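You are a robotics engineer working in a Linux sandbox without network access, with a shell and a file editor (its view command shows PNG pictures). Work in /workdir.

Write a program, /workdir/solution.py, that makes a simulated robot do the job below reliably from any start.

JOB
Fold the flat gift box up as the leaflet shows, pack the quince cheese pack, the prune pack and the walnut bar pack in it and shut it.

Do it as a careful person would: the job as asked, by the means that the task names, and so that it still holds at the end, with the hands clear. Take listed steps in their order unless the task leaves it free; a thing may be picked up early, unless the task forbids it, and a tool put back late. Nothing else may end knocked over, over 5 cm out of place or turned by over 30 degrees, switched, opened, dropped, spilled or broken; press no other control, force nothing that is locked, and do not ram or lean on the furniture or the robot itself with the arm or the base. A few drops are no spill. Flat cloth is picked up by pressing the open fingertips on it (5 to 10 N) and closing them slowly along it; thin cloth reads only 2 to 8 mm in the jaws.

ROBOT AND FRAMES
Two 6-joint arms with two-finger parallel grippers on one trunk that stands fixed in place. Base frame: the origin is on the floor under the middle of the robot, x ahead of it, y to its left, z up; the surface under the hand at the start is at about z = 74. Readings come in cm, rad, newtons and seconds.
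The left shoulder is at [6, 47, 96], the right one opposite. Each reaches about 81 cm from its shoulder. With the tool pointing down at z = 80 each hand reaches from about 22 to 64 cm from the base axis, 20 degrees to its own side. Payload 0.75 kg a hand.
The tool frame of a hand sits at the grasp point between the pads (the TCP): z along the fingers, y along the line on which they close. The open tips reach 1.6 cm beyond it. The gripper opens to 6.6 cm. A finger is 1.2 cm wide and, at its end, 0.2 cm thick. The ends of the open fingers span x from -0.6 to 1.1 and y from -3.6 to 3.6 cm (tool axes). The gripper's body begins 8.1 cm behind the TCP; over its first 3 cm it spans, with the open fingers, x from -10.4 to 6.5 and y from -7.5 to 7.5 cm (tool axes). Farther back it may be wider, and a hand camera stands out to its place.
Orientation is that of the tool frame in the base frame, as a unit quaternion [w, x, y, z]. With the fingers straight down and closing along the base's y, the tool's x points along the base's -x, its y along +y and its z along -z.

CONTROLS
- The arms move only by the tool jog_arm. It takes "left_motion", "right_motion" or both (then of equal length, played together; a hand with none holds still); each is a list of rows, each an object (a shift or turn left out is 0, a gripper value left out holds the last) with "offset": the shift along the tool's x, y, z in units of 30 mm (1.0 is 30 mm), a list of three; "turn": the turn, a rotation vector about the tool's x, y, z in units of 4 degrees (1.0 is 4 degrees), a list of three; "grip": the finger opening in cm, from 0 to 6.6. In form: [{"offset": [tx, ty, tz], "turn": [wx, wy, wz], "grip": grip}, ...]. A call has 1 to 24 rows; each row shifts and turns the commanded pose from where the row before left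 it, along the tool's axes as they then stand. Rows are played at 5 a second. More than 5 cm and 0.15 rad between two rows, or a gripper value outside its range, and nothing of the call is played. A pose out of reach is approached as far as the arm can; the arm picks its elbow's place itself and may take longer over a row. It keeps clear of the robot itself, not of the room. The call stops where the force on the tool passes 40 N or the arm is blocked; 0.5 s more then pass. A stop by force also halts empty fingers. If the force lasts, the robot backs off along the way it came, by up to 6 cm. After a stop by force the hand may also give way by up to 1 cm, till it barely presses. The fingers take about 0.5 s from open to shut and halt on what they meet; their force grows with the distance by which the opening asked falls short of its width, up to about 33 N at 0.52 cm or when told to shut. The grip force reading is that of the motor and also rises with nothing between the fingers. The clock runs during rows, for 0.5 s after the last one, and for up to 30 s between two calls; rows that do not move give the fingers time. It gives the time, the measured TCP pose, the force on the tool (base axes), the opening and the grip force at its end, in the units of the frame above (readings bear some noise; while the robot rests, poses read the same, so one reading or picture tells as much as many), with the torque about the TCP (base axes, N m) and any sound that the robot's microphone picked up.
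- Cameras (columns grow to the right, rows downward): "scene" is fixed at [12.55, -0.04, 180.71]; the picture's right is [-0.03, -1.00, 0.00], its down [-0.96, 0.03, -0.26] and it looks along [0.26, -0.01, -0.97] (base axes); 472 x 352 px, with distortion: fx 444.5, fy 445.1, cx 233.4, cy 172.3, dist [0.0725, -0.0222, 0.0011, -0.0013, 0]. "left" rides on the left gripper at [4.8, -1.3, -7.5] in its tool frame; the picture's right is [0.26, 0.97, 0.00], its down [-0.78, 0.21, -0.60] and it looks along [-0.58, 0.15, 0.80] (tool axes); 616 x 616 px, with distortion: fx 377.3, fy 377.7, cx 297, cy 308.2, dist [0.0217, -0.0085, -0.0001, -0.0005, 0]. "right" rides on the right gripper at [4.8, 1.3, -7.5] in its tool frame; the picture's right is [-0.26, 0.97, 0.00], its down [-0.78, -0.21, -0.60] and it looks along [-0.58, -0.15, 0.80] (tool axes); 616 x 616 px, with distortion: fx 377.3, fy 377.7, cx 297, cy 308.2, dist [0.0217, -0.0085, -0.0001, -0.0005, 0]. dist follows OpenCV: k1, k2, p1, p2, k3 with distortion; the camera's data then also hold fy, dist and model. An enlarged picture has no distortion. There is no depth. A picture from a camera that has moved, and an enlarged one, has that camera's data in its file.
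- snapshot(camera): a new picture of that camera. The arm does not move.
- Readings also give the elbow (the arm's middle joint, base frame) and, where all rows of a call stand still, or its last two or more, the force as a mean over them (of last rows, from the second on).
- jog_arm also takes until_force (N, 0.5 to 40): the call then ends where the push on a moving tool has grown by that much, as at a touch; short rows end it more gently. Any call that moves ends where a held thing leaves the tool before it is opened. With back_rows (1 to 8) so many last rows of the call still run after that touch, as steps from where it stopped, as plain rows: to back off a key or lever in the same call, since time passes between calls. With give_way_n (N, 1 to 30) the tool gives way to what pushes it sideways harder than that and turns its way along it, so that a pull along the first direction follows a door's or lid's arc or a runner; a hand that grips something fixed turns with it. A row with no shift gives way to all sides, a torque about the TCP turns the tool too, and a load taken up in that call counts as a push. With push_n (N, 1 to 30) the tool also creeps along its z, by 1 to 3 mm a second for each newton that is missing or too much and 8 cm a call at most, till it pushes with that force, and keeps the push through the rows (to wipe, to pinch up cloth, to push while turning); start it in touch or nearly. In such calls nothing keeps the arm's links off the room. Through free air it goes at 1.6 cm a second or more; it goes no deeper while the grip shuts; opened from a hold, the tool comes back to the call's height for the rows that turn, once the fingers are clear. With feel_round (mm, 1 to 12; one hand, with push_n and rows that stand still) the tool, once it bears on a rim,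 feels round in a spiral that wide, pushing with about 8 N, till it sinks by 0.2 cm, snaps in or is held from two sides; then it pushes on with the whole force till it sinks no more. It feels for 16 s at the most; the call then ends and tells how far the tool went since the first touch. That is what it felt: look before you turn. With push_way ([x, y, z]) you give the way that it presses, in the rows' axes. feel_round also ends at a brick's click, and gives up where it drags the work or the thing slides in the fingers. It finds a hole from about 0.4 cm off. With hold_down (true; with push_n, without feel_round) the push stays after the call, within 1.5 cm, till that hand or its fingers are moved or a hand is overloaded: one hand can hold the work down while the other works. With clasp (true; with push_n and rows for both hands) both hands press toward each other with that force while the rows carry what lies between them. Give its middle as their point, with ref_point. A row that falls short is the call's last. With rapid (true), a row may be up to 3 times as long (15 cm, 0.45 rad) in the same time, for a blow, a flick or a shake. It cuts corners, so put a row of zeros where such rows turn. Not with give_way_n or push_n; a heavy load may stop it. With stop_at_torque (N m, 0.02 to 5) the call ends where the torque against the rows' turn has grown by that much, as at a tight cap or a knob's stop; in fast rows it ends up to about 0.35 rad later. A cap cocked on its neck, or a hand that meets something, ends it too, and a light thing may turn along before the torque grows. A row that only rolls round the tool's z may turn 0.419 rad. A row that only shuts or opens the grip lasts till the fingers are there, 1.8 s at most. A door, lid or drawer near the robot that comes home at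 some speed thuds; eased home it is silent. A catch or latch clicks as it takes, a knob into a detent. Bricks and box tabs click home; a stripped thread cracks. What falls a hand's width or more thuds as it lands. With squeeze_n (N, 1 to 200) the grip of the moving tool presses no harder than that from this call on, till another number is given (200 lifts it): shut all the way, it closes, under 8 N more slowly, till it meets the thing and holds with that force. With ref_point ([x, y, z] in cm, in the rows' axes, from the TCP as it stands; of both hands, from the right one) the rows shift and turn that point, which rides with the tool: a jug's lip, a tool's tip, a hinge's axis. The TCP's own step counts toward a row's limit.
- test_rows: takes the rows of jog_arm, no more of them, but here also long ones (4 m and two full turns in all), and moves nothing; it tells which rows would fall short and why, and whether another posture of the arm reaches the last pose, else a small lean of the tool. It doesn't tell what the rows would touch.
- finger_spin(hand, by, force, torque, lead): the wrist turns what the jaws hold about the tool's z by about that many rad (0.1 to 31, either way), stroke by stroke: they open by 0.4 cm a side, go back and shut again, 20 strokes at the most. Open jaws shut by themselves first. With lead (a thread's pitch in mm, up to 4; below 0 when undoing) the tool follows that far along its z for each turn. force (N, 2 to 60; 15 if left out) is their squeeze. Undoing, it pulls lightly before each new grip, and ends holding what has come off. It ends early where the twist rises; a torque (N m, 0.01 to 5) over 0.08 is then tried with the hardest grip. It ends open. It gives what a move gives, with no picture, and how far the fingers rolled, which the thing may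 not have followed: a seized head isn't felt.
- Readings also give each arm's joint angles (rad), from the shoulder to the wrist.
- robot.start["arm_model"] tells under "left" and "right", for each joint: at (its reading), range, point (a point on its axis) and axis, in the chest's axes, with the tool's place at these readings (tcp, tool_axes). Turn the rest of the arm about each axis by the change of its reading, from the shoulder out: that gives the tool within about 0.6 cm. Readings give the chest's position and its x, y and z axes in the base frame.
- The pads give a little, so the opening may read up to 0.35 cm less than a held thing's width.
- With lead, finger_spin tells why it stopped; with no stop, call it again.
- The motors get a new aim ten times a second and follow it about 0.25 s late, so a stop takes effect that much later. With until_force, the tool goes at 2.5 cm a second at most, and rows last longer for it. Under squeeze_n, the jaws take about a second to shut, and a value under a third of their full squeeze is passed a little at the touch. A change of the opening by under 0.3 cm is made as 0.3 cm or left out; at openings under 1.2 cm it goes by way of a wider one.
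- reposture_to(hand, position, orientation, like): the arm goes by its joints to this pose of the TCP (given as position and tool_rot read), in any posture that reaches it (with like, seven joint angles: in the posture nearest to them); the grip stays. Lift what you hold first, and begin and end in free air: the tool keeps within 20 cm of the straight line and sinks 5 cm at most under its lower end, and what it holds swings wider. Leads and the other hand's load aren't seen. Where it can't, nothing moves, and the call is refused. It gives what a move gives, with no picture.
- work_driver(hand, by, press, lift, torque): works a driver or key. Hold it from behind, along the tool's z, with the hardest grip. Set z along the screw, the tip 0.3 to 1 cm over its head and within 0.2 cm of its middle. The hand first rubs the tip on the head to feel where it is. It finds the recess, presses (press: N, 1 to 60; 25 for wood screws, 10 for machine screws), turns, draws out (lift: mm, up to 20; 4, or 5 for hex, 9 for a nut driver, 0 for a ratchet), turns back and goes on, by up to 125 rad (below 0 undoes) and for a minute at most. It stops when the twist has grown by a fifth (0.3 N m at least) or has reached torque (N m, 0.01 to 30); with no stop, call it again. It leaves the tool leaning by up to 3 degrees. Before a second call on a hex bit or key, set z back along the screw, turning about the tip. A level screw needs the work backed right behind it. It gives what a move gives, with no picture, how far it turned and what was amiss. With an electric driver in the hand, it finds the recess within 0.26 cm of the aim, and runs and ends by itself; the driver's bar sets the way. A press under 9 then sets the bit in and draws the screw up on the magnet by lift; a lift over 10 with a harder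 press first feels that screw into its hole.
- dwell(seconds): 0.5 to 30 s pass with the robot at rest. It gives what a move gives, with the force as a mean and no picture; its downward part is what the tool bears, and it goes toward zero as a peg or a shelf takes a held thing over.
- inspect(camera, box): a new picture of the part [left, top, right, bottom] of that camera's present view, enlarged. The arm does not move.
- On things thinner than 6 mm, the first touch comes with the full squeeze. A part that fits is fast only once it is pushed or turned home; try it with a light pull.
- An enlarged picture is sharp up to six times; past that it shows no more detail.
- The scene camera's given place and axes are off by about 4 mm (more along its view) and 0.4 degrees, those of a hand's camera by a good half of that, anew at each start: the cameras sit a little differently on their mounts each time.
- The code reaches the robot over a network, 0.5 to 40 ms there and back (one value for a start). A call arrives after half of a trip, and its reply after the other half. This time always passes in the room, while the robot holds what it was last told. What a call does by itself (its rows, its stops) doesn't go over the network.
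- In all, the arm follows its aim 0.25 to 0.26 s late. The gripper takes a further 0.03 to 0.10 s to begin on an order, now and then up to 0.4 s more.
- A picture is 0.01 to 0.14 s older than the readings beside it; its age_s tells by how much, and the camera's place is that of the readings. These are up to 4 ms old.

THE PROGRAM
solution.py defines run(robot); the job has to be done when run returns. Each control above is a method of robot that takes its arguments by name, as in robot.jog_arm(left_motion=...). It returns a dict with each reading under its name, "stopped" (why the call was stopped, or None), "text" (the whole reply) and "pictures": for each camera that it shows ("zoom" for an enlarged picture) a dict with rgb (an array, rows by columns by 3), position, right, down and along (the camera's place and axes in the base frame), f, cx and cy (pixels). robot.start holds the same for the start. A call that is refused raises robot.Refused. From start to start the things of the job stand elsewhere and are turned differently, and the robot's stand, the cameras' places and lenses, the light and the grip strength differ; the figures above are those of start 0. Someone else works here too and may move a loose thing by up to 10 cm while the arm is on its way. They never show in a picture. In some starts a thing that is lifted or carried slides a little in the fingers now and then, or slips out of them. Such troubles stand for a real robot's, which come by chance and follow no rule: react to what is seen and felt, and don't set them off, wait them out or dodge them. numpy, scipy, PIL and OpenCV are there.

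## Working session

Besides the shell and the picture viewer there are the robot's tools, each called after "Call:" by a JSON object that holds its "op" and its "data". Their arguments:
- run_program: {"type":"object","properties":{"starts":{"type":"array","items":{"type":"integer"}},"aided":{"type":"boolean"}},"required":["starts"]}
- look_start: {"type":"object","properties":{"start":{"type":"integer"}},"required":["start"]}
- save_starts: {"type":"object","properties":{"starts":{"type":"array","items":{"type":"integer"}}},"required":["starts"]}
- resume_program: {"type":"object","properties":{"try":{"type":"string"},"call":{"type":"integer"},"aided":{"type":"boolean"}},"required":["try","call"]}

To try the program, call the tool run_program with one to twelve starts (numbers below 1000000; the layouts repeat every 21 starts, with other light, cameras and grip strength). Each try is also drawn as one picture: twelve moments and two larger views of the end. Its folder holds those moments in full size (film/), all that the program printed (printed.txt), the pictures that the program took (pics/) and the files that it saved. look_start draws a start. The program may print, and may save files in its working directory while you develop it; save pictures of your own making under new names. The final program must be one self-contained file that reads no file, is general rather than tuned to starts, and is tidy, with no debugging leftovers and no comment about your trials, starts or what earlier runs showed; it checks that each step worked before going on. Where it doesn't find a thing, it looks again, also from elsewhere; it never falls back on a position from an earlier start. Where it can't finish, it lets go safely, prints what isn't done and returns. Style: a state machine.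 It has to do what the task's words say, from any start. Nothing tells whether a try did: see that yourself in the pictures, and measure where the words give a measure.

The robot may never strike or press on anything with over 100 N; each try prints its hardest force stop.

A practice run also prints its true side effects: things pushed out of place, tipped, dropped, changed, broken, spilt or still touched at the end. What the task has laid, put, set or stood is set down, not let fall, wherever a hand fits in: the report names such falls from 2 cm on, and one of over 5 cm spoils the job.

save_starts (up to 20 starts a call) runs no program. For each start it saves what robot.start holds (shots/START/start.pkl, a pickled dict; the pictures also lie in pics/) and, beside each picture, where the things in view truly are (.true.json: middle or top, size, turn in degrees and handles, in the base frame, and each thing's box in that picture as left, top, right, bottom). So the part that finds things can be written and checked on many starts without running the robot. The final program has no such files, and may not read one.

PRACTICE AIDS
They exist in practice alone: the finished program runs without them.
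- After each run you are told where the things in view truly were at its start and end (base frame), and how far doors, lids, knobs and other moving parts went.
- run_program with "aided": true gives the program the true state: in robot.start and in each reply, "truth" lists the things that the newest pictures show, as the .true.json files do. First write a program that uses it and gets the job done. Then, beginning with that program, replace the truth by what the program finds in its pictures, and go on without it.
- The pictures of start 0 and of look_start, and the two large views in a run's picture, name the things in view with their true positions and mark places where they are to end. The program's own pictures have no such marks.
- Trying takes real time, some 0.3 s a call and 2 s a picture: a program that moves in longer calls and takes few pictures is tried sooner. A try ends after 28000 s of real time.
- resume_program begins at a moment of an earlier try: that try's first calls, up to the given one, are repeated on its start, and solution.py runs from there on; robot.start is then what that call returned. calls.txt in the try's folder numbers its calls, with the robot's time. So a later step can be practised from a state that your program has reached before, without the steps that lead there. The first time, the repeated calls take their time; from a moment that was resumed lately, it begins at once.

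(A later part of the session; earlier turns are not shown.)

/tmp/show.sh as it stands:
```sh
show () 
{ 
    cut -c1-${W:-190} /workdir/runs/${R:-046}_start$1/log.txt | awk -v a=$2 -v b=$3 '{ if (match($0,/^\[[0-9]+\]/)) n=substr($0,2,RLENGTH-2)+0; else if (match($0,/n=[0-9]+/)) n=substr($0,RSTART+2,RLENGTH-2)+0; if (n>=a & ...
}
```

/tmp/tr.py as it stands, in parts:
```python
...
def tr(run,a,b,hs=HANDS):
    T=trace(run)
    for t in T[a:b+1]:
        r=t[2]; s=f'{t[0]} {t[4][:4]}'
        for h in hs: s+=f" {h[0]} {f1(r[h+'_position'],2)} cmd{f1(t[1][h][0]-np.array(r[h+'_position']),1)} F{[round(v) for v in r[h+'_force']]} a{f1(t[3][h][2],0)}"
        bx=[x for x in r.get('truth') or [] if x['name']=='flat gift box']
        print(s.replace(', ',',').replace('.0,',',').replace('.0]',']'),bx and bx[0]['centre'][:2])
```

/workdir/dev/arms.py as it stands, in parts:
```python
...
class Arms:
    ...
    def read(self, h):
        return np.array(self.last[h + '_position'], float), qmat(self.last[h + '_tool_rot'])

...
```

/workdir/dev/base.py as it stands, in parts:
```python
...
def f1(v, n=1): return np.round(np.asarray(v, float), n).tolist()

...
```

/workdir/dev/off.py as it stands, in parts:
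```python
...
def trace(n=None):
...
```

```bash
cd /workdir/dev; ./s 046 | cut -c1-330 | sed 's/the force on the tool passed its limit at/F/; s/(the readings.*//'; cat /tmp/tr.py; cat /tmp/ed.py
```

```text
046_start1 orient0 calibrate4 clear20 
  !! clear 31 the walnut pack is not between the fingers
     sides66 > > (near 25/48) ears149 > > front_up239 
  !! front_up 250 stopped in row 1 (right hand): F 40 N 
     (inner 51/-0) 
  !! front_up 277 the card is not between the fingers
     front_top312 > front_roll328 (front 90/52) (top 80/46) (inner 100/64) 
  !! front_roll 356 the tabs have not clicked
     
  !! front_roll 376 stopped in row 5 (right hand): F 40 N 
     (top 46/34) (inner 54/64) 
  !! front_roll 395 stopped in row 5 (right hand): F 40 N 
     
  !! front_roll 415 stopped in row 5 (right hand): F 40 N 
     
  !! front_roll 435 stopped in row 5 (right hand): F 40 N 
     
  END front=52 inner=64 near_be=79 near_fe=88 near=86 far_be=89 far_fe=89 far=83 top=34 real=1562
046_start10 orient0 calibrate4 clear22 sides40 > (near 20/5) 
  !! sides 86 the fold "near" has sprung back
     > ears158 > > > front_up310 front_top335 > front_roll370 > click back_up396 wings_in415 flap_in449 wings_upright466 > (back -0/15) > lid_up528 pack554 shut_lid612 
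  END back?=88 front=90 inner=96 near_be?=90 near_fe=90 near_wing?=89 near?=89 lid?=93 flap=87 far_be?=90 far_fe?=90 far_wing?=92 far?=89 top=83 real=2482
046_start11 orient0 calibrate4 clear22 sides53 > > (near 30/2) 
  !! sides 153 the fold "near" has sprung back
     > ears180 > (near_fe 88/77) (near_be 89/77) > front_up270 
  !! front_up 284 the inner wall did not come up
     (inner 42/0) 
  !! front_up 310 the card is not between the fingers
     (inner 30/10) front_top345 > front_roll379 
  !! front_roll 384 stopped in row 3 (right hand): F 40 N 
     (inner 44/13) 
  !! front_roll 403 stopped in row 3 (right hand): F 40 N 
     
  !! front_roll 425 the inner wall has not rolled in
     (top 62/35) (inner 108/11) 
  !! front_roll 446 the inner wall has not rolled in
     (front 28/50) (top 71/28) (inner 81/11) 
  !! front_roll 468 the inner wall has not rolled in
     
  END front=58 inner=11 near_be=76 near_fe=87 near=87 far_be=89 far_fe=89 far=82 top=16 real=1712
046_start12 orient0 calibrate4 clear22 sides44 > (near 24/45) (near 105/84) > ears131 > > (far_be 89/79) > (near_be 88/78) front_up251 > (top -0/13) (inner 17/1) front_top275 > front_roll308 > 
  !! front_roll 313 stopped in row 3 (right hand): F 40 N 
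     (front 19/49) (inner 54/3) click back_up353 
  !! back_up 372 the fold "back" has sprung back
     (back 27/8) (lid 13/35) wings_in392 > flap_in435 wings_upright452 lid_up486 
  !! lid_up 503 the fold "back" has sprung back
     (back 18/2) (lid 8/25) (lid 17/27) 
  !! lid_up 523 the fold "back" has sprung back
     (lid 16/27) 
  !! lid_up 541 the fold "back" has sprung back
     (lid 16/27) 
  !! lid_up 560 the fold "back" has sprung back
     
  !! lid_up 580 the fold "back" has sprung back
     
  END back?=3 front=90 inner=97 near_be?=78 near_fe=90 near_wing=93 near?=89 lid=27 flap=67 far_be?=84 far_fe=90 far_wing=95 far?=89 top=82 real=2363
046_start16 orient0 calibrate4 clear23 sides58 > > ears135 > > (far_be 89/78) > front_up259 front_top284 > front_roll318 > click back_up344 
  !! back_up 364 the fold "back" has sprung back
     
  !! back_up 384 the fold "back" has sprung back
     
  !! back_up 406 the fold "back" has sprung back
     
  !! back_up 426 the fold "back" has sprung back
     
  !! back_up 448 the fold "back" has sprung back
     
  END back=17 front?=90 inner?=99 near_be=88 near_fe=90 near=89 lid=26 flap=-1 far_be=87 far_fe?=90 far=89 top=80 real=1724
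046_start18 orient0 calibrate4 clear22 sides42 > (near 105/84) > ears133 > > > front_up244 front_top269 > 
  !! front_top 284 stopped in row 3 (right hand): F 40 N 
     > front_roll327 click back_up350 wings_in369 > (near_wing 84/66) flap_in414 wings_upright431 (back 0/10) lid_up473 pack499 
  !! pack 508 the quince pack is not between the fingers
     
  File "solution.py", line 521, in misses 
ValueError: zero-size array to reduction operation maximum which has no identity
046_start4 orient0 calibrate4 clear23 sides56 > (far 23/0) (far 45/0) 
  !! sides 99 the fold "far" has sprung back
     
  !! sides 120 the fold "far" has sprung back
     
  !! sides 140 the fold "far" has sprung back
     
  !! sides 160 the fold "far" has sprung back
     (far 25/0) (far 46/0) 
  !! sides 188 the fold "far" has sprung back
     
  END near=1 real=782
046_start5 orient0 calibrate4 clear19 sides37 > > (near 25/48) ears124 > > front_up214 front_top239 front_roll256 > click back_up279 
  !! back_up 297 the fold "back" has sprung back
     
  !! back_up 318 the fold "back" has sprung back
     
  !! back_up 341 the fold "back" has sprung back
     (back 33/20) (lid 8/22) wings_in362 flap_in395 wings_upright410 > > lid_up462 
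  !! lid_up 477 the fold "back" has sprung back
     
  !! lid_up 498 the fold "back" has sprung back
     
  !! lid_up 519 the fold "back" has sprung back
     
  !! lid_up 538 the fold "back" has sprung back
     
  !! lid_up 557 the fold "back" has sprung back
     
  END back?=5 front=90 inner=102 near_be=79 near_fe=90 near_wing=92 near=89 lid=25 flap=65 far_be?=88 far_fe=90 far_wing=89 far?=89 top=77 real=2322
046_start6 orient0 calibrate4 clear22 sides53 > (far 25/0) (far 15/0) 
  !! sides 119 the fold "far" has sprung back
     (far 24/0) > (far 25/43) ears148 > > > (near_be 88/75) front_up286 > front_top311 > front_roll343 click back_up366 
  !! back_up 385 the fold "back" has sprung back
     (back 18/5) (lid 21/34) 
  !! back_up 407 the fold "back" has sprung back
     
  !! back_up 429 the fold "back" has sprung back
     (back 24/9) (lid 20/36) 
  !! back_up 450 the fold "back" has sprung back
     (front 90/53) (top 83/50) (inner 96/64) 
  !! back_up 470 the fold "back" has sprung back
     
  END back=15 front=53 inner=64 near_be=75 near_fe=86 near?=88 lid=35 flap=-1 far_be=88 far_fe?=89 far?=88 top=50 real=1882
046_start7 orient0 calibrate4 clear19 sides38 > > (near 25/50) ears130 > > > front_up247 
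  !! front_up 261 the inner wall did not come up
     (inner 39/1) 
  !! front_up 288 the card is not between the fingers
     (inner 57/-0) 
  !! front_up 316 the card is not between the fingers
     > (inner 51/1) 
  !! front_up 344 the card is not between the fingers
     > (inner 57/0) 
  !! front_up 372 the card is not between the fingers
     
  END near_be=79 near_fe=88 near=86 far_be=88 far_fe=88 far=82 real=1417
046_start8 orient0 calibrate4 clear23 sides44 > (near 24/46) > ears130 > > (far_be 89/79) > (near_be 88/77) front_up272 > (inner 33/-0) 
  !! front_up 305 the card is not between the fingers
     (inner 13/-0) (inner 31/10) front_top341 > front_roll376 > 
  !! front_roll 381 stopped in row 3 (right hand): F 40 N 
     (inner 45/15) 
  !! front_roll 404 the inner wall has not rolled in
     (top 72/32) (inner 108/12) > 
  !! front_roll 426 the inner wall has not rolled in
     (front 41/57) (top 54/26) (inner 45/12) > (front 41/51) 
  !! front_roll 450 the inner wall has not rolled in
     (front 35/57) (inner 90/12) > (front 35/51) 
  !! front_roll 473 the inner wall has not rolled in
     
  END front=59 inner=10 near_be=76 near_fe=81 near=78 far_be=79 far_fe=89 far=82 top=14 real=1854
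046_start9 orient0 calibrate4 clear23 sides59 > (far 22/0) (far 30/-0) 
  !! sides 128 the fold "far" has sprung back
     > (far 25/0) 
  !! sides 171 the fold "far" has sprung back
     > 
  !! sides 217 the fold "far" has sprung back
     > (far 22/0) (far 29/1) 
  !! sides 262 the fold "far" has sprung back
     (far 21/1) > (far 25/0) 
  !! sides 325 the fold "far" has sprung back
     
  END near_be=-13 near_fe=-13 near=85 real=1271
exec(open('/workdir/dev/off.py').read())
def tr(run,a,b,hs=HANDS):
    T=trace(run)
    for t in T[a:b+1]:
        r=t[2]; s=f'{t[0]} {t[4][:4]}'
        for h in hs: s+=f" {h[0]} {f1(r[h+'_position'],2)} cmd{f1(t[1][h][0]-np.array(r[h+'_position']),1)} F{[round(v) for v in r[h+'_force']]} a{f1(t[3][h][2],0)}"
        bx=[x for x in r.get('truth') or [] if x['name']=='flat gift box']
        print(s.replace(', ',',').replace('.0,',',').replace('.0]',']'),bx and bx[0]['centre'][:2])
def sub(s,a,b,n=1):
    assert a in s, a
    return s.replace(a,b,n)
def between(s,a,b,new):
    i=s.index(a); j=s.index(b,i); return s[:i]+new+s[j:]
```

```bash
cd /workdir/dev; . /tmp/show.sh; show 11 310 403; echo ------; show 12 251 352
```

```text
[318] look s 0.90 433 d=[0.0,-0.1,-0.4] WRONG {near_fe: 89/77, near_be: 89/77}  box=35.3,7.2,1
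== front_up n=318 t=654 real=1235
   choose right 0.9 (-1,) [-0.0, 5.0, 0.3, 0.2, -0.1, -1.0]
[320] look l 0.71 39 d=[0.0,-0.1,-0.4] WRONG {near_fe: 89/77, near_be: 89/77}  
[322] bear 13 sent 4 idle 4 l:[-0.4,5.2,0.6] e=[-0.4,0.2,0.1] F=[0,1,15] g=4.93  box=35.4,7.2,1
[323] bear 13 sent 6 idle 4 l:[-0.4,5.2,0.6] e=[-0.4,0.2,0.1] F=[-5,7,18] g=4.93  
[325] look r 0.79 77 d=[-0.1,-0.1,-0.4] WRONG {near_fe: 89/77, near_be: 89/77}  
[327] look r* 0.76 57 d=[0.1,-0.4,-0.6] WRONG {near_fe: 89/77, near_be: 89/77}  
[329] look r 0.86 43 d=[0.0,-0.2,-0.7] WRONG {near_fe: 89/77, near_be: 89/77}  
[330] down r:[-0.2,-20.7,0.3] e=[-0.2,-0.3,0.2] F=[-12,-14,18] g=6.61  
[332] in r:[0.1,-20.0,0.2] e=[0.1,-0.3,0.2] F=[-10,-25,16] g=6.61  box=35.5,7.0,1
[333] up r:[-0.7,-16.5,4.1] e=[-0.7,0.5,-0.2] F=[-7,-12,1] g=6.61 front=17 inner=27 top=13 box=35.6,7.1,1
[335] look r* 0.36 29 d=[-0.1,-0.2,-0.1] WRONG {near_fe: 89/77, near_be: 89/77, inner: 30/10} front=2 inner=10 top=0 box=35.6,7.2,1
[336] under r:[0.1,-16.0,3.1] e=[0.1,-0.4,-0.3] F=[-1,-4,-8] g=3.08 front=12 inner=16 top=5 box=35.6,7.3,1
[338] shut r:[0.0,-16.0,3.0] e=[0.0,0.6,0.4] F=[2,6,2] g=0.21 front=10 inner=30 top=12 box=35.5,7.2,1
[339] front up r:[0.1,-9.5,8.7] e=[0.1,-0.7,-0.2] F=[-10,-18,1] g=0.17 front=87 inner=7 near_fe=89 near=82 top=0 box=35.3,7.0,0
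[345] look s 0.72 353 d=[0.0,-0.1,-0.0] WRONG {near: 87/82, near_be: 89/77, inner: 17/12} front?=48 inner=12 near_fe?=87 top=1 box=35.3,7.1,0
== front_top n=345 t=704 real=1326
   choose right -0.1 (1,) [-0.0, 5.0, 0.4, 0.4, -0.1, -0.9]
   place [35.0, 4.0, 0.0] 1.1
[347] look r 0.64 63 d=[0.0,-0.1,0.0] WRONG {near: 87/82, near_be: 89/77, inner: 17/12}  
[349] bear 7 sent -2 idle 3 r:[0.2,-2.5,1.1] e=[0.2,0.5,0.7] F=[2,2,4] g=5.0  
[350] bear 7 sent 4 idle 3 r:[0.1,-2.8,0.7] e=[0.1,0.2,0.3] F=[1,0,11] g=4.97  
[352] look l 0.91 42 d=[-0.0,-0.1,0.0] WRONG {near: 87/82, near_be: 89/77, inner: 17/12}  
[354] bear 7 sent -2 idle 4 l:[-0.1,22.0,0.6] e=[-0.1,0.0,0.1] F=[-1,3,9] g=4.93  
[355] bear 7 sent 1 idle 4 l:[0.0,21.9,0.5] e=[0.0,-0.1,0.1] F=[-1,1,9] g=5.0  
[356] bear 7 sent 3 idle 4 l:[0.1,21.9,0.5] e=[0.0,-0.1,0.1] F=[0,0,11] g=5.0  
[357] wiped l:[-0.2,18.4,0.6] e=[0.1,-0.6,0.1] F=[-3,10,11] g=5.0 r:[-0.2,-6.7,0.7] e=[0.1,-0.6,0.2] F=[6,12,6] g=5.0 front=45 box=35.1,4.0,0
[358] dragged l:[-0.3,18.4,0.6] e=[0.0,-0.6,0.2] F=[7,-5,-3] g=4.97 r:[-0.2,-6.7,0.7] e=[0.1,-0.7,0.2] F=[-8,-13,20] g=5.0  
[363] look s 0.72 356 d=[-0.1,-0.1,-0.6] WRONG {near: 87/82, near_be: 89/77, inner: 16/12}  box=35.2,4.4,0
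   choose right 1.0 (1,) [-0.0, 5.0, 0.4, 0.4, -0.2, -0.9]
[365] look l* 0.72 50 d=[-0.1,-0.3,-0.8] WRONG {near: 87/82, near_be: 89/77, inner: 16/12}  
[367] bear 12 sent 3 idle 5 l:[-0.0,5.1,0.7] e=[-0.0,0.1,0.2] F=[-6,8,16] g=4.97  box=35.2,4.3,0
[369] look r* 0.53 43 d=[-0.2,-0.3,-0.7] WRONG {near: 87/82, near_be: 89/77, inner: 16/12}  box=35.3,4.3,0
[371] look r* 0.57 30 d=[-0.2,-0.6,-0.5] WRONG {near: 87/82, near_be: 89/77, inner: 16/12}  
[374] shut r:[-0.0,-12.6,3.9] e=[-0.0,0.2,0.0] F=[-6,-6,6] g=0.24 front=44 inner=11 top=6 box=35.3,4.2,0
[375] top r:[0.1,-13.2,3.4] e=[0.1,0.3,0.4] F=[-6,-8,6] g=0.24 front=35 inner=13 top=38 
[376] top r:[0.2,-13.6,2.6] e=[0.2,0.3,0.6] F=[-7,-11,8] g=0.24 front=23 inner=15 top=84 
[379] look r* 0.48 28 d=[0.4,-0.4,-0.2] WRONG {near: 87/82, near_be: 89/77, top: 45/49, inner: 16/10} front=36 inner=10 top=49 box=35.3,4.1,0
== front_roll n=379 t=760 real=1427
   choose right 0.9 (1,) [0.0, 5.0, 0.4, 0.4, -0.2, -0.9]
[383] bend r:[0.4,-5.5,5.3] e=[0.4,0.7,2.6] F=[-10,-10,26] g=4.41 front=91 inner=29 near_fe=110 near=88 far_fe=112 far=89 top=69 box=35.4,4.1,0
  STOP 384 stopped in row 3 (right hand): F 40 N 
[392] look s 0.89 488 d=[0.1,-0.1,-0.4] WRONG {near_be: 89/77, top: 45/49, inner: 44/13} front=50 inner=13 near_fe=87 near?=87 far_fe?=90 far?=82 top=49 box=35.3,4.2,0
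== front_roll n=392 t=784 real=1469
   choose right 1.0 (1,) [0.0, 5.0, 0.4, 0.4, -0.2, -0.9]
[394] look l* 0.73 53 d=[-0.3,-0.3,-1.2] WRONG {near_be: 89/77, top: 45/49, inner: 44/13}  
[396] bear 12 sent 3 idle 5 l:[-0.2,4.9,0.8] e=[-0.1,-0.1,0.2] F=[-4,7,12] g=4.97  box=35.3,4.1,0
[397] bear 12 sent 7 idle 5 l:[-0.2,4.9,0.7] e=[-0.1,-0.1,0.2] F=[-2,0,20] g=4.97  
[399] look r* 0.45 64 d=[-0.1,-0.1,-0.5] WRONG {near_be: 89/77, front: 53/50, top: 45/49, inner: 44/13}  
[402] bend r:[0.3,-5.5,5.0] e=[0.3,0.6,2.3] F=[-8,-8,24] g=4.44 front=86 inner=28 near_fe=89 near=88 far_fe=112 far=92 top=78 
  STOP 403 stopped in row 3 (right hand): F 40 N 
------
[251] look s 0.87 406 d=[-0.1,0.1,-0.3] WRONG {near: 88/84, near_fe: 89/79, far_be: 89/77, near_be: 88/78} near_be=78 near?=84 box=37.7,9.4,-1
== ears n=251 t=567 real=1077
== front_up n=251 t=567 real=1077
   choose right 0.8 (-1,) [-0.0, 3.0, 0.4, 0.4, -0.1, -0.9]
   place [35.0, 4.0, 0.0] 1.1
[253] look l* 0.52 35 d=[-0.2,0.1,-0.4] WRONG {near: 88/84, near_fe: 89/79, far_be: 89/77, near_be: 88/78}  
[255] bear 13 sent 4 idle 3 l:[-0.4,3.0,0.8] e=[-0.3,0.0,0.2] F=[-5,6,19] g=4.97  box=37.8,9.3,-1
[257] look r 0.82 54 d=[-0.1,0.2,-0.3] WRONG {near: 88/84, near_fe: 88/79, far_be: 89/77, near_be: 88/78}  box=37.8,9.2,-1
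[259] look r 0.90 45 d=[-0.1,0.2,-0.4] WRONG {near: 88/84, near_fe: 89/79, far_be: 89/77, near_be: 88/78}  
[260] down r:[-0.1,-20.6,0.0] e=[-0.1,-0.2,-0.0] F=[-3,-4,11] g=6.6  
[262] in r:[-0.1,-20.0,0.0] e=[-0.1,-0.3,-0.0] F=[-5,-17,10] g=6.6 near_be=77 box=37.9,9.0,-2
[263] up r:[0.3,-17.4,4.3] e=[0.3,-0.4,-0.1] F=[-6,-15,5] g=6.6 inner=15 near_fe=78 top=37 box=38.0,9.7,-1
[265] look r 0.66 51 d=[0.0,-0.1,-0.2] WRONG {near: 88/84, near_fe: 89/78, far_be: 89/77, near_be: 88/77, top: -0/13, inner: 17/1} inner=1 top=13 box=37.9,9.9,-1
[266] under r:[-0.1,-16.2,3.0] e=[-0.1,-0.7,-0.3] F=[-2,-5,-6] g=3.05 front=6 inner=6 top=23 
[268] shut r:[0.1,-16.2,3.0] e=[0.1,0.4,0.4] F=[6,7,0] g=0.25 front=7 inner=13 top=30 box=37.9,9.8,-1
[269] front up r:[0.1,-9.6,8.3] e=[0.1,-0.7,-0.5] F=[-14,-24,-2] g=0.2 front=82 inner=-1 near_fe=88 near=80 top=12 box=37.8,9.8,-1
[275] look s 0.67 309 d=[-0.1,-0.0,-0.0] WRONG {near: 88/80, near_fe: 88/79, far_be: 89/77, near_be: 88/77, top: 4/15, inner: 17/3} front?=45 inner=3 near_fe?=79 top?=15 box=37.7,10.0,-1
== front_top n=275 t=617 real=1170
   choose right -8.7 None 
   place [35.0, 4.0, 0.0] 1.0
[277] look r 0.70 67 d=[-0.1,0.0,-0.0] WRONG {near: 88/80, near_fe: 89/79, far_be: 89/77, near_be: 88/77, top: 4/15, inner: 17/3}  
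[279] bear 7 sent -2 idle 4 r:[-0.2,-2.9,1.1] e=[-0.2,0.1,0.7] F=[-4,-6,4] g=5.0  
[280] bear 7 sent 4 idle 4 r:[-0.3,-3.2,0.5] e=[-0.3,-0.2,0.0] F=[-7,-11,9] g=5.0  box=37.7,9.9,-1
[282] look l 0.71 37 d=[-0.1,0.2,-0.1] WRONG {near: 88/80, near_fe: 89/79, far_be: 89/77, near_be: 88/77, top: 4/15, inner: 17/3}  
[284] bear 7 sent -2 idle 4 l:[-0.5,21.9,0.7] e=[-0.5,-0.1,0.2] F=[-2,-1,6] g=4.97  
[285] bear 7 sent 2 idle 4 l:[-0.5,21.9,0.6] e=[-0.5,-0.1,0.2] F=[-3,-1,16] g=5.0  
[286] wiped l:[-3.0,15.8,0.7] e=[-0.1,-0.2,0.2] F=[-1,12,14] g=5.03 r:[-2.7,-9.9,0.5] e=[-0.2,-0.8,-0.0] F=[6,11,7] g=5.0 front=42 inner=2 near_fe=78 far_fe=88 box=35.7,4.4,0
[287] dragged l:[-3.0,15.7,0.7] e=[-0.1,-0.2,0.2] F=[4,3,11] g=5.05 r:[-2.6,-9.9,0.4] e=[-0.2,-0.8,-0.0] F=[-10,-18,22] g=5.0  
[292] look s 0.67 328 d=[-0.1,0.2,0.1] WRONG {near: 88/80, near_fe: 89/78, far_be: 89/77, near_be: 88/77, front: 45/42, top: 4/15, inner: 17/2}  box=36.0,4.9,0
   choose right 0.8 (1,) [-0.0, 5.0, 0.4, 0.4, -0.2, -0.9]
[294] look l* 0.76 53 d=[-0.4,0.0,-0.6] WRONG {near: 88/80, near_fe: 89/78, far_be: 89/77, near_be: 88/77, front: 45/42, top: 4/15, inner: 17/2}  
[296] bear 12 sent 3 idle 4 l:[-0.4,5.1,0.8] e=[-0.4,0.1,0.3] F=[-3,4,14] g=4.97  
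[298] look r* 0.55 42 d=[-0.2,-0.2,-0.7] WRONG {near: 88/81, near_fe: 89/78, far_be: 89/77, near_be: 88/77, top: 4/15, inner: 17/2} near=81 
[300] look r* 0.41 18 d=[-0.2,-0.2,-0.7] WRONG {near: 88/81, near_fe: 89/78, far_be: 89/77, near_be: 88/77, top: 4/15, inner: 17/2}  
[303] shut r:[-0.0,-12.9,3.7] e=[-0.0,-0.0,-0.1] F=[-4,-6,3] g=0.23 front=40 top=14 box=36.1,4.9,0
[304] top r:[0.0,-13.2,3.4] e=[0.0,0.3,0.5] F=[-5,-9,5] g=0.23 front=35 inner=7 top=38 box=36.0,4.8,0
[305] top r:[0.0,-13.6,2.4] e=[0.0,0.3,0.4] F=[-7,-12,4] g=0.25 front=21 inner=8 top=89 
[308] look r* 0.44 23 d=[0.1,-0.3,0.3] WRONG {near: 88/81, near_fe: 89/78, far_be: 89/77, near_be: 88/77, top: 44/51, inner: 15/2} front=34 inner=2 top=51 box=36.0,4.7,0
== front_roll n=308 t=677 real=1277
   choose right 0.8 (1,) [0.0, 5.0, 0.4, 0.4, -0.2, -0.9]
   place [35.0, 4.0, 0.0] 0.8
[312] bend r:[0.1,-5.7,5.1] e=[0.1,0.4,2.4] F=[-11,-12,26] g=4.35 front=91 inner=14 near_fe=112 near=91 far_fe=110 far=90 top=83 box=36.1,4.8,0
  STOP 313 stopped in row 3 (right hand): F 40 N 
[321] look s 0.80 437 d=[-0.1,0.1,0.2] WRONG {near: 88/84, near_fe: 89/82, far_be: 89/77, near_be: 88/77, front: 19/49, top: 44/51, inner: 54/3} front=49 inner=3 near_fe=82 near?=84 far_fe?=
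== front_roll n=321 t=703 real=1321
   choose right 0.9 (1,) [-0.0, 5.0, 0.4, 0.4, -0.2, -0.9]
[323] look l 0.63 42 d=[-0.1,0.0,0.1] WRONG {near: 88/84, near_fe: 89/82, far_be: 89/77, near_be: 87/77, front: 19/49, top: 44/51, inner: 54/3}  
[325] bear 12 sent 3 idle 4 l:[-0.1,5.2,0.8] e=[-0.1,0.2,0.3] F=[-6,9,17] g=4.95  box=36.4,4.6,0
[327] look r* 0.00 0 d=[-0.2,0.2,0.1] WRONG {near: 88/84, near_fe: 89/82, far_be: 89/77, near_be: 87/77, front: 19/49, top: 44/51, inner: 54/3}  box=36.4,4.5,0
[328] look s 0.76 342 d=[-0.1,0.2,0.1] WRONG {near: 88/84, near_fe: 89/82, far_be: 89/77, near_be: 87/77, front: 19/49, top: 43/51, inner: 54/3}  
[331] bend r:[0.3,-7.0,2.5] e=[0.3,-0.9,-0.2] F=[-5,-9,5] g=4.45 front=89 inner=57 near_fe=90 near=90 far_fe=90 far=90 top=95 box=36.6,4.6,1
[332] low r:[-0.0,-7.8,0.8] e=[-0.0,-0.2,0.2] F=[-10,-15,6] g=3.35 inner=55 top=96 box=36.6,4.5,1
  STOP 333 stopped in row 2 (right hand): the held thing left the tool; the commanded pose is now the measured one
[335] squeeze 89.9/70.6/109.5 r:[0.4,-9.0,2.0] e=[0.4,-0.2,0.2] F=[6,8,-10] g=0.9 back=4 front=90 inner=110 near=89 far=89 top=71 box=37.0,4.3,1 tilt 4
[336] pushed 6 89.7/76.8/103.5 5.4 r:[0.2,-9.1,0.7] e=[0.2,-0.3,-0.2] F=[1,3,3] g=0.9 back=0 inner=104 top=77 box=36.8,4.3,0
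[338] squeeze 89.7/78.7/101.7 r:[0.4,-9.0,2.5] e=[0.4,-0.2,0.7] F=[2,2,0] g=0.85 inner=102 top=79 box=36.9,4.4,0
  SOUND 339 click, click
[339] pushed 10 89.6/82.1/98.4 9.2 r:[0.4,-9.0,1.0] e=[0.4,-0.2,0.1] F=[0,0,13] g=0.9 inner=98 top=82 box=36.9,4.5,1
[340] rolled 89.5/81.9/97.2 r:[0.5,-8.7,8.6] e=[0.5,0.1,1.1] F=[-1,-1,-6] g=3.0 inner=97 
[342] look r* 0.52 90 d=[-0.5,0.1,-0.6] WRONG {far_be: 89/77, near_be: 87/77, inner: 100/97}  
[348] seat 89.9/86.1/93.1 r:[0.0,-8.7,5.4] e=[0.0,-0.3,-0.1] F=[3,4,17] g=6.6 inner=93 top=86 
```

```bash
cd /workdir/dev; python3 -c "
exec(open('/tmp/tr.py').read())
tr('046_start1',245,250); print(); tr('048_start11',206,210); print(); tr('048_start4',210,215); print(); tr('048_start9',208,214)
T=trace('048_start7')
for t in T[22:32]:
    r=t[2]; print(t[0],t[4],r.get('clock'),f1(r['right_position']),[(x['name'][:6],x['centre']) for x in r.get('truth') or [] if x['name'].startswith('quince')])
T=trace('048_start1')
for t in T[22:32]:
    r=t[2]; print(t[0],t[4],r.get('clock'),f1(r['right_position']),[(x['name'][:6],x['centre']) for x in r.get('truth') or [] if x['name'].startswith('walnut')])
"
```

```text
245 jog_ l [34.17,9.72,76.22] cmd[-0.4,0.6,-1.2] F[-4,5,17] a[0,0,-8] r [35.28,-13.97,82.87] cmd[-6.1,-26.1,20] F[-6,-5,3] a[0,0,0] [35.0, 4.3]
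246 snap l [34.17,9.72,76.22] cmd[-0.4,0.6,-1.2] F[-4,5,17] a[0,0,-8] r [35.28,-13.97,82.87] cmd[0.5,0.6,0.9] F[-6,-5,3] a[0,0,0] [35.0, 4.3]
247 jog_ l [34.17,9.72,76.22] cmd[-0.4,0.6,-1.2] F[-3,5,17] a[0,0,-8] r [35.26,-13.92,78.48] cmd[0.5,0.6,5.2] F[2,1,4] a[0,0,0] [35.0, 4.3]
248 snap l [34.17,9.72,76.22] cmd[-0.4,0.6,-1.2] F[-3,5,17] a[0,0,-8] r [35.26,-13.92,78.48] cmd[0.1,0.2,0.4] F[2,1,4] a[0,0,0] [35.0, 4.3]
249 jog_ l [34.19,9.73,76.21] cmd[-0.4,0.6,-1.2] F[-4,4,18] a[0,0,-8] r [35.08,-13.97,77.11] cmd[0.3,0.3,1.8] F[-7,-9,17] a[0,0,-3] [35.0, 4.3]
250 jog_ l [34.19,9.63,76.23] cmd[-0.4,0.7,-1.2] F[0,2,2] a[0,-3,-8] r [35.19,-13.85,77.12] cmd[0,0.3,-0.1] F[2,0,1] a[-0,4,-3] [35.0, 4.2]

206 jog_ l [31.47,11.28,76.3] cmd[0.2,-0.5,1.3] F[-6,11,34] a[0,0,-13] r [29.44,-39.86,101.96] cmd[0,-0.2,0.6] F[6,3,1] a[0,0,0] [32.6, 8.6]
207 jog_ l [31.48,11.26,76.3] cmd[-0.8,0.7,-1.9] F[-7,12,33] a[0,0,-13] r [33.38,-9.86,78.67] cmd[-3.9,-30.2,23.9] F[-6,-6,3] a[0,0,0] [32.6, 8.6]
208 snap l [31.48,11.26,76.3] cmd[-0.8,0.7,-1.9] F[-7,12,33] a[0,0,-13] r [33.38,-9.86,78.67] cmd[0.7,0.5,0.9] F[-6,-6,3] a[0,0,0] [32.6, 8.6]
209 jog_ l [31.5,11.27,76.28] cmd[-0.8,0.6,-1.8] F[-6,11,32] a[0,0,-13] r [33.58,-9.65,77.1] cmd[0.5,0.3,2.5] F[-7,-11,22] a[0,0,-3] [32.6, 8.6]
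210 jog_ l [31.53,11.22,76.36] cmd[-0.8,0.7,-1.9] F[0,-2,1] a[0,-1,-13] r [33.64,-9.62,77.1] cmd[0.3,0.3,-0.1] F[-1,-2,1] a[-0,3,-3] [32.7, 8.6]

210 jog_ l [30.4,11.89,76.02] cmd[0.2,-0.7,1.3] F[-6,10,33] a[0,0,-13] r [23.45,-44.93,104.04] cmd[-0.1,-0.1,0.6] F[3,1,1] a[0,0,0] [32.6, 9.0]
211 jog_ l [30.4,11.87,76.01] cmd[-0.7,0.4,-1.8] F[-5,8,33] a[0,0,-13] r [34.6,-8.97,78.85] cmd[-11.2,-36,25.8] F[-7,-8,3] a[0,0,0] [32.6, 9.0]
212 snap l [30.4,11.87,76.01] cmd[-0.7,0.4,-1.8] F[-5,8,33] a[0,0,-13] r [34.6,-8.97,78.85] cmd[0.6,0.7,0.9] F[-7,-8,3] a[0,0,0] [32.6, 9.0]
213 jog_ l [30.41,11.87,76.01] cmd[-0.7,0.4,-1.8] F[-4,9,32] a[0,0,-13] r [34.57,-8.96,76.84] cmd[0.6,0.7,2.9] F[-8,-10,12] a[0,0,-3] [32.6, 9.0]
214 jog_ l [30.42,11.87,76.01] cmd[-0.7,0.4,-1.8] F[-7,16,34] a[0,-2,-13] r [34.66,-8.31,76.88] cmd[0.4,-0.2,0.3] F[-8,-17,11] a[-1,4,-3] [32.6, 9.0]
215 jog_ l [30.42,11.9,76.06] cmd[-0.7,-0.1,-1.7] F[-2,4,4] a[1,-3,-13] r [34.67,-8.28,76.88] cmd[-0.4,1.7,0.7] F[2,3,2] a[-2,8,-3] [32.6, 9.0]

208 jog_ l [30.6,10.5,76.38] cmd[0.6,-0.3,1.3] F[-6,10,31] a[0,0,-13] r [29.81,-40.05,102.25] cmd[-0,-0.1,0.5] F[5,2,2] a[0,0,0] [32.8, 8.9]
209 jog_ l [30.61,10.48,76.38] cmd[-0.3,0.9,-1.9] F[-7,9,31] a[0,0,-13] r [34.42,-9.13,78.76] cmd[-4.7,-31,24] F[-7,-6,3] a[0,0,0] [32.8, 8.9]
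210 snap l [30.61,10.48,76.38] cmd[-0.3,0.9,-1.9] F[-7,9,31] a[0,0,-13] r [34.42,-9.13,78.76] cmd[0.3,0.7,0.8] F[-7,-6,3] a[0,0,0] [32.8, 8.9]
211 jog_ l [30.62,10.48,76.37] cmd[-0.3,0.9,-1.8] F[-5,8,31] a[0,0,-13] r [34.48,-9.18,76.81] cmd[0.2,0.8,2.7] F[-9,-9,14] a[0,0,-3] [32.8, 8.9]
212 jog_ l [30.63,10.48,76.37] cmd[-0.4,0.9,-1.8] F[-6,6,32] a[0,-1,-13] r [34.61,-8.91,76.82] cmd[0.3,0.2,0.1] F[-7,-16,14] a[-0,3,-3] [32.8, 8.9]
213 jog_ l [30.65,10.47,76.37] cmd[-0.4,0.5,-1.7] F[-8,15,31] a[0,-2,-13] r [34.61,-8.58,76.84] cmd[-0.4,1.3,0.3] F[-3,-11,13] a[-1,5,-3] [32.8, 8.9]
214 jog_ l [30.65,10.47,76.38] cmd[-0.5,0.2,-1.6] F[-7,8,33] a[0,-2,-13] r [34.58,-8.15,78.26] cmd[-0.6,1.6,-0.8] F[-1,-11,-6] a[-1,6,1] [32.9, 8.9]
22 snapshot 41.4 [18.1, -44.8, 110.3] [('quince', [26.8, -17.3, 75.1])]
23 inspect 41.4 [18.1, -44.8, 110.3] [('quince', [26.8, -17.3, 75.1])]
24 snapshot 41.4 [18.1, -44.8, 110.3] [('quince', [26.8, -17.3, 75.1])]
25 inspect 41.4 [18.1, -44.8, 110.3] [('quince', [26.8, -17.3, 75.1])]
26 jog_arm 46.4 [24.6, -17.8, 85.1] [('quince', [26.8, -17.3, 75.1])]
27 snapshot 46.4 [24.6, -17.8, 85.1] [('quince', [26.8, -17.3, 75.1])]
28 jog_arm 47.8 [26.4, -17.3, 79.1] [('quince', [25.1, -21.3, 75.1])]
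29 jog_arm 48.5 [26.6, -17.1, 79.1] [('quince', [24.4, -23.1, 75.1])]
30 jog_arm 49.2 [26.4, -16.9, 79.1] [('quince', [24.4, -23.1, 75.1])]
31 jog_arm 50.5 [26.4, -16.9, 77.8] [('quince', [24.4, -23.0, 75.1])]
22 inspect 40.5 [29.3, -40.1, 102.2] [('walnut', [43.2, -27.1, 75.0])]
23 snapshot 40.5 [29.3, -40.1, 102.2] [('walnut', [43.2, -27.1, 75.0])]
24 inspect 40.5 [29.3, -40.1, 102.2] [('walnut', [43.2, -27.1, 75.0])]
25 snapshot 40.5 [29.3, -40.1, 102.2] [('walnut', [43.2, -27.1, 75.0])]
26 inspect 40.5 [29.3, -40.1, 102.2] [('walnut', [43.2, -27.1, 75.0])]
27 jog_arm 44.5 [40.8, -28.5, 84.8] [('walnut', [43.2, -27.1, 75.0])]
28 snapshot 44.5 [40.8, -28.5, 84.8] [('walnut', [43.2, -27.1, 75.0])]
29 jog_arm 45.9 [42.9, -27.7, 78.9] [('walnut', [48.6, -25.3, 75.0])]
30 jog_arm 47.0 [43.1, -27.8, 75.8] [('walnut', [51.1, -24.4, 75.0])]
31 jog_arm 51.5 [42.9, -28.0, 75.6] [('walnut', [51.1, -24.4, 75.0])]
```

```bash
cd /workdir/dev; . /tmp/show.sh; show 1 328 366 | sed 's/WRONG.*}//'; for s in 10 16 18 5 6; do grep -h -A14 "\] bend" ../runs/046_start$s/log.txt | grep "bend\|low\|squeeze\|pushed\|SOUND\|seat" | cut -c1-170 | head -8; echo; done
```

```text
[328] look r* 0.73 37 d=[0.1,-0.4,0.3]  front=33 inner=21 top=45 box=35.4,5.4,1
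== front_roll n=328 t=654 real=1241
   choose right 1.0 (1,) [-0.0, 5.0, 0.4, 0.4, -0.2, -0.9]
[332] bend r:[0.3,-5.6,4.6] e=[0.3,0.6,1.9] F=[-7,-6,19] g=4.4 front=86 inner=51 near_fe=89 near=86 far_fe=106 far=92 top=64 
[333] low r:[0.6,-6.9,3.5] e=[0.6,0.7,2.9] F=[-8,-12,28] g=3.8 front=91 inner=96 near_fe=95 far_fe=103 top=30 
[335] squeeze 90.3/62.9/116.8 r:[0.7,-8.5,3.0] e=[0.7,0.3,1.2] F=[4,8,7] g=0.84 front=90 inner=117 near_fe=90 near=88 far_fe=90 far=88 top=63 box=35.4,5.3,1
[336] pushed 6 90.3/71.3/108.8 19.1 r:[0.7,-8.5,2.7] e=[0.7,0.3,1.8] F=[-4,-4,30] g=0.88 inner=109 top=71 
[338] squeeze 90.0/68.8/111.2 r:[0.0,-8.8,1.3] e=[0.0,-0.0,-0.5] F=[6,11,-2] g=0.8 inner=111 top=69 box=35.3,5.0,1
[339] pushed 10 89.9/72.8/107.4 9.7 r:[0.0,-8.9,0.4] e=[0.0,-0.1,-0.5] F=[4,7,18] g=0.88 inner=107 top=73 box=35.3,4.9,1
[341] squeeze 90.0/70.7/109.5 r:[0.0,-9.0,1.4] e=[0.0,-0.2,-0.4] F=[1,5,-3] g=0.8 inner=110 top=71 box=35.3,4.8,1
[342] pushed 4 89.9/72.5/107.6 2.8 r:[0.1,-9.0,0.4] e=[0.1,-0.2,-0.5] F=[0,1,9] g=0.96 inner=108 top=72 
[344] squeeze 90.0/71.8/108.4 r:[0.1,-9.0,1.4] e=[0.1,-0.2,-0.4] F=[7,12,-2] g=0.8  
[345] pushed 8 89.8/73.8/106.2 6.6 r:[0.1,-9.0,0.4] e=[0.1,-0.2,-0.5] F=[1,3,14] g=0.92 inner=106 top=74 
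[347] rolled 51.6/45.5/64.5 r:[0.2,-9.1,7.5] e=[0.2,-0.3,-0.0] F=[0,1,-5] g=2.96 front=52 inner=64 near_fe=88 near=86 far_fe=87 far=83 top=46 
[349] look r* 0.12 20 d=[0.2,0.2,0.3]   
[355] seat 54.1/40.4/81.5 r:[0.0,-8.0,5.5] e=[0.0,0.4,0.0] F=[7,9,22] g=6.52 front=54 inner=82 near_fe=100 near=90 far_fe=103 far=90 top=40 
SETBACK front_roll 356 the tabs have not clicked
[364] look s 0.89 473 d=[0.2,-0.0,-0.0]  front=52 inner=64 near_fe?=88 near=86 far_fe?=89 far?=83 top=42 
== front_roll n=364 t=714 real=1353
   choose right 1.0 (1,) [0.0, 5.0, 0.4, 0.4, -0.2, -0.9]
[366] look l* 0.82 54 d=[0.2,-0.4,0.5]   
[374] bend r:[0.1,-7.0,2.3] e=[0.1,-0.8,-0.4] F=[-5,-7,6] g=4.48 front=89 inner=65 near_fe=90 near=89 far_fe=90 far=89 top=91 
[375] low r:[-0.1,-7.5,0.9] e=[-0.1,0.1,0.3] F=[-7,-11,5] g=3.43 front=88 inner=62 top=87 
[378] squeeze 89.9/72.7/107.5 r:[0.1,-8.7,1.8] e=[0.1,0.1,0.0] F=[10,16,-5] g=0.88 back=3 front=90 inner=108 near=88 far=88 top=73 box=35.7,4.9,-2 tilt 3
[379] pushed 6 89.8/73.9/106.4 24.0 r:[0.0,-8.8,1.1] e=[0.0,-0.0,0.2] F=[-4,-6,7] g=0.84 back=0 inner=106 top=74 box=35.6,4.9,-3
[381] squeeze 89.8/74.8/105.5 r:[0.3,-8.6,2.6] e=[0.3,0.2,0.8] F=[-2,-1,-1] g=0.84 near=89 far=89 top=75 box=35.7,5.1,-2
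  SOUND 382 click, click
[382] pushed 10 89.6/82.1/98.3 7.5 r:[0.2,-8.7,0.9] e=[0.2,0.1,-0.0] F=[4,7,11] g=0.91 inner=98 top=82 box=35.7,5.0,-2
[391] seat 90.5/84.7/94.5 r:[0.0,-8.5,5.4] e=[0.0,-0.0,-0.1] F=[2,5,19] g=6.58 inner=94 far_fe=91 top=85 

[322] bend r:[-0.2,-6.8,2.4] e=[-0.2,-0.7,-0.3] F=[-6,-8,6] g=4.47 front=88 inner=64 near_fe=90 near=89 far_fe=90 far=89 top=87 
[323] low r:[-0.2,-7.7,0.9] e=[-0.2,-0.1,0.3] F=[-10,-16,8] g=3.33 inner=63 top=88 
[326] squeeze 90.0/70.1/110.0 r:[0.3,-8.6,2.2] e=[0.3,0.2,0.4] F=[8,14,-1] g=0.83 front=90 inner=110 far=88 top=70 box=36.7,5.1,-2
[327] pushed 6 89.7/79.4/101.0 6.2 r:[0.3,-8.6,1.8] e=[0.3,0.2,0.9] F=[1,2,11] g=0.91 inner=101 far=89 top=79 
[329] squeeze 89.7/79.3/101.1 r:[0.2,-8.8,2.7] e=[0.2,0.1,0.9] F=[4,7,0] g=0.83  box=36.7,5.0,-2
  SOUND 330 click, click
[330] pushed 10 89.6/83.0/97.4 7.7 r:[0.1,-8.9,0.9] e=[0.1,-0.0,0.0] F=[2,3,12] g=0.91 inner=97 near_be=88 top=83 box=36.8,4.9,-2
[339] seat 90.1/85.3/93.9 r:[0.1,-8.6,5.4] e=[0.1,-0.1,-0.1] F=[-3,-4,18] g=6.55 inner=94 top=85 

[331] bend r:[0.2,-5.7,4.2] e=[0.2,0.5,1.5] F=[-6,-4,18] g=4.46 front=91 inner=41 near_fe=96 near=89 far_fe=103 far=92 top=74 
[332] low r:[0.1,-7.5,0.9] e=[0.1,0.1,0.3] F=[-7,-10,5] g=3.37 front=89 inner=54 near_fe=90 near=90 far_fe=90 far=90 top=97 box=35.0,4.4,0
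[335] squeeze 89.9/71.7/108.4 r:[0.1,-8.4,2.4] e=[0.1,0.4,0.6] F=[7,11,-2] g=0.82 front=90 inner=108 near_be=88 near=88 far=88 top=72 box=34.8,4.7,0
  SOUND 336 click, click
[336] pushed 6 89.6/81.0/99.4 5.7 r:[0.1,-8.4,1.5] e=[0.1,0.4,0.6] F=[1,2,9] g=0.92 inner=99 near=89 far=89 top=81 
[345] seat 89.7/85.5/93.7 r:[0.1,-8.6,5.4] e=[0.1,-0.1,-0.1] F=[-4,-4,17] g=6.57 inner=94 top=86 box=34.8,4.8,0

[260] bend r:[-0.1,-6.9,2.4] e=[-0.1,-0.7,-0.3] F=[-5,-6,6] g=4.4 front=88 inner=64 near_fe=90 near=89 far_fe=90 far=89 top=89 
[261] low r:[-0.1,-7.7,0.7] e=[-0.1,-0.1,0.1] F=[-7,-10,4] g=3.18 inner=65 top=88 
[263] squeeze 89.9/72.3/108.0 r:[-0.3,-9.1,1.2] e=[-0.3,-0.3,-0.6] F=[9,13,-4] g=0.81 back=1 front=90 inner=108 near=88 far=88 top=72 box=35.8,4.0,2 tilt 1
[264] pushed 6 89.7/78.9/101.4 5.9 r:[-0.3,-9.1,0.2] e=[-0.3,-0.3,-0.7] F=[1,4,9] g=0.93 back=0 inner=101 near=89 far=89 top=79 box=35.8,4.0,2
[266] squeeze 89.9/78.6/101.9 r:[-0.2,-9.1,1.5] e=[-0.2,-0.3,-0.3] F=[0,2,0] g=0.81 inner=102 
  SOUND 267 click, click
[267] pushed 10 89.6/81.6/98.9 8.0 r:[-0.2,-9.1,0.1] e=[-0.2,-0.3,-0.8] F=[3,7,15] g=0.89 inner=99 far_be=88 top=82 
[274] seat 90.4/85.2/94.0 r:[-0.2,-8.6,5.3] e=[-0.2,-0.1,-0.2] F=[2,1,18] g=6.59 inner=94 top=85 

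[347] bend r:[-0.0,-6.9,2.3] e=[-0.0,-0.7,-0.4] F=[-6,-7,7] g=4.43 front=89 inner=56 near_fe=90 near=90 far_fe=90 far=90 top=96 
[348] low r:[-0.1,-7.7,0.7] e=[-0.1,-0.1,0.1] F=[-6,-8,5] g=3.42 front=88 inner=54 
[351] squeeze 90.0/70.2/109.9 r:[0.2,-8.6,2.4] e=[0.2,0.2,0.6] F=[10,14,-1] g=0.83 front=90 inner=110 near=89 far=88 top=70 box=35.7,4.6,-1
  SOUND 352 click, click
[352] pushed 6 89.6/81.6/98.9 6.5 r:[0.2,-8.6,1.3] e=[0.2,0.2,0.4] F=[0,0,10] g=0.94 inner=99 far=89 top=82 box=35.7,4.7,-1
[361] seat 89.6/86.5/92.7 r:[0.0,-8.4,5.4] e=[0.0,0.0,-0.1] F=[0,0,17] g=6.59 inner=93 top=86 
```

```bash
cd /workdir/dev; . /tmp/show.sh; show 18 497 540 | sed 's/WRONG.*}//' | head -40; sed -n '/^class Pack/,$p' see.py
```

```text
[498] seat 90.0/84.7/94.5 r:[0.0,-8.6,5.3] e=[0.0,-0.1,-0.2] F=[-4,-3,17] g=6.53 inner=94 top=85 
== pack n=499 t=1085 real=2028
[501] pack quince s 0.58 d=[0.6,0.5,10.3]  
[502] pack quince s 0.97 d=[0.5,0.4,1.7]  
   pack quince 1.2 ((-12, 0, 1), 0)
[504] pack quince r 1.00 d=[0.6,-0.2,0.6]  
[508] grasp r:[-0.2,-27.0,0.6] e=[0.0,0.3,0.0] F=[0,-1,1] g=0.0 back=42 box=37.6,-4.4,-4
SETBACK pack 508 the quince pack is not between the fingers
[513] look s 0.84 275 d=[0.4,0.1,0.7]   
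== pack n=513 t=1107 real=2053
[514] pack quince s 0.58 d=[0.7,0.8,6.1]  
[515] pack quince s 0.97 d=[0.4,0.3,0.8]  
   pack quince 1.2 ((-12, 0, 1), 0)
[517] pack quince r 1.00 d=[0.5,-0.2,0.5]  
[520] grasp r:[-0.1,-19.7,0.5] e=[-0.1,0.0,-0.1] F=[3,0,4] g=4.46  
[522] look r 0.67 35 d=[0.5,0.1,0.7]   
[524] down r:[3.0,3.6,0.8] e=[-0.3,-0.1,-0.2] F=[-2,-2,8] g=4.46  
[527] pack quince r 0.30 d=[2.6,2.5,-54.8] SIDE 
    return self.f(x, *self.args, **self.kwargs)
           ~~~~~~^^^^^^^^^^^^^^^^^^^^^^^^^^^^^^
  File "solution.py", line 521, in misses
    return np.r_[(points @ ways.T).max(0) - (outline @ ways.T).max(0) - v[3], 2 * (v[3] + 0.1)]
                 ~~~~~~~~~~~~~~~~~~~~~^^^
    return umr_maximum(a, axis, None, out, keepdims, initial, where)
ValueError: zero-size array to reduction operation maximum which has no identity

class Pack:
    """A pack whose size is its length, its width and its height as it lies."""

    def __init__(self, name, x, y, yaw, floor, size=None):
        self.name, self.p, self.yaw = name, np.array([x, y, floor], float), yaw
        self.size = np.array(PACKS[name] if size is None else size)

    def corners(self, margin=0.0):
        return self.p + (CUBE * (self.size + [2 * margin, 2 * margin, 0])) @ Rz(self.yaw).T

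    def balls(self):
        spots = np.array([[u, v, 0.5] for u in (-0.33, 0, 0.33) for v in (-0.22, 0.22)]) * self.size
        return np.column_stack([self.p + spots @ Rz(self.yaw).T, np.full(6, 2.0)])

    def covers(self, P, margin=0.0):
        return (np.abs((P - self.p) @ Rz(self.yaw))[:, :2] < self.size[:2] / 2 + margin).all(1)

    def crowds(self, other, margin):
        """Whether one of two packs lies on the other, or where a finger comes down beside it."""
        def claim(pack):
            outline = np.array([[u, v, 0] for u in np.linspace(-0.5, 0.5, 7) for v in (-0.5, 0, 0.5)]) * pack.size
            fingers = np.array([[u, s * (pack.size[1] / 2 + v), 0] for u in (-1.5, 1.5) for v in (1.0, 2.0) for s in (1, -1)])
            return pack.p + np.vstack([outline, fingers]) @ Rz(pack.yaw).T
        return self.covers(claim(other), margin).any() or other.covers(claim(self), margin).any()


def pack_tint(name, rgb):
    """About 1 where a pixel has the pack's colour, 0 on the table, the card and the labels."""
    r, g, b = np.moveaxis(np.log(cv2.GaussianBlur(rgb, (0, 0), 0.6)), -1, 0)
    warm, green = r - b, g - (r + b) / 2
    tints = {'quince': (warm - 0.62) / 0.35 * (green > -0.06), 'prune': -green / 0.28 * (warm < 0.3), 'walnut': (green - 0.22 * np.maximum(warm, 0)) / 0.24}
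    return np.clip(tints[name], 0, 1)


def find_pack(view, name, floor_at, allowed):
    """The pack whose outline best fits its colour in the allowed part of the map, and the share of the outline that fits."""
    tint = pack_tint(name, view.rgb)
    P = plan_points(floor_at(None) + 1.8)
    u = view.project(P)
    seen = (u > 1).all(1) & (u < [view.w - 2, view.h - 2]).all(1) & allowed(P)
    mapped = np.pad(view.sample(tint, u.reshape(*MAP_SHAPE, 2)) * seen.reshape(MAP_SHAPE), 16).astype(np.float32)
    cells = np.column_stack([*(np.indices((33, 33)).reshape(2, -1) - 16) * CELL, np.zeros(33 * 33)])
    best = (0.12, None)
    for yaw in np.radians(range(0, 180, 12)):
        core, body, near, far = (Pack(name, 0, 0, yaw, 0).covers(cells, m) for m in (-1.1, 0.1, 1.0, 2.5))
        ring, around = body & ~core, far & ~near
        score = cv2.matchTemplate(mapped, (ring / ring.sum() - 1.5 * around / around.sum()).reshape(33, 33).astype(np.float32), cv2.TM_CCORR)
        if score.max() > best[0]:
            best = score.max(), (*(MAP_LOW + CELL * np.array(np.unravel_index(score.argmax(), score.shape))), yaw)
    if best[1] is None:
        return None, 0.0
    rough = Pack(name, *best[1], floor_at(best[1][:2]))
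    level = rough.p[2] + 1.5
    points = view.on_plane(np.argwhere(tint > 0.45)[:, ::-1], level)
    count, labels = cv2.connectedComponents((tint > 0.45).astype(np.uint8))
    labels = labels[tint > 0.45]
    sizes = np.bincount(labels[rough.covers(points, 0.5)], minlength=count)
    points = points[(sizes[labels] > 0.1 * sizes.max()) & rough.covers(points, 3.0)]
    ways = np.array([[*polar(a), 0] for a in range(0, 360, 12)])
    fits = []
    for size in (rough.size, rough.size[[0, 2, 1]]):
        def misses(v):
            C = Pack(name, *v[:3], rough.p[2], size).corners() - view.p
            outline = view.p + C * ((level - view.p[2]) / C[:, 2:])
            return np.r_[(points @ ways.T).max(0) - (outline @ ways.T).max(0) - v[3], 2 * (v[3] + 0.1)]
        fit = least_squares(misses, [*rough.p[:2], rough.yaw, -0.1], loss='cauchy', f_scale=0.15)
        fits.append((np.mean(np.abs(fit.fun) < 0.3) - 0.15 * len(fits), Pack(name, *fit.x[:3], rough.p[2], size)))
    return max(fits, key=lambda f: f[0])[::-1]
```

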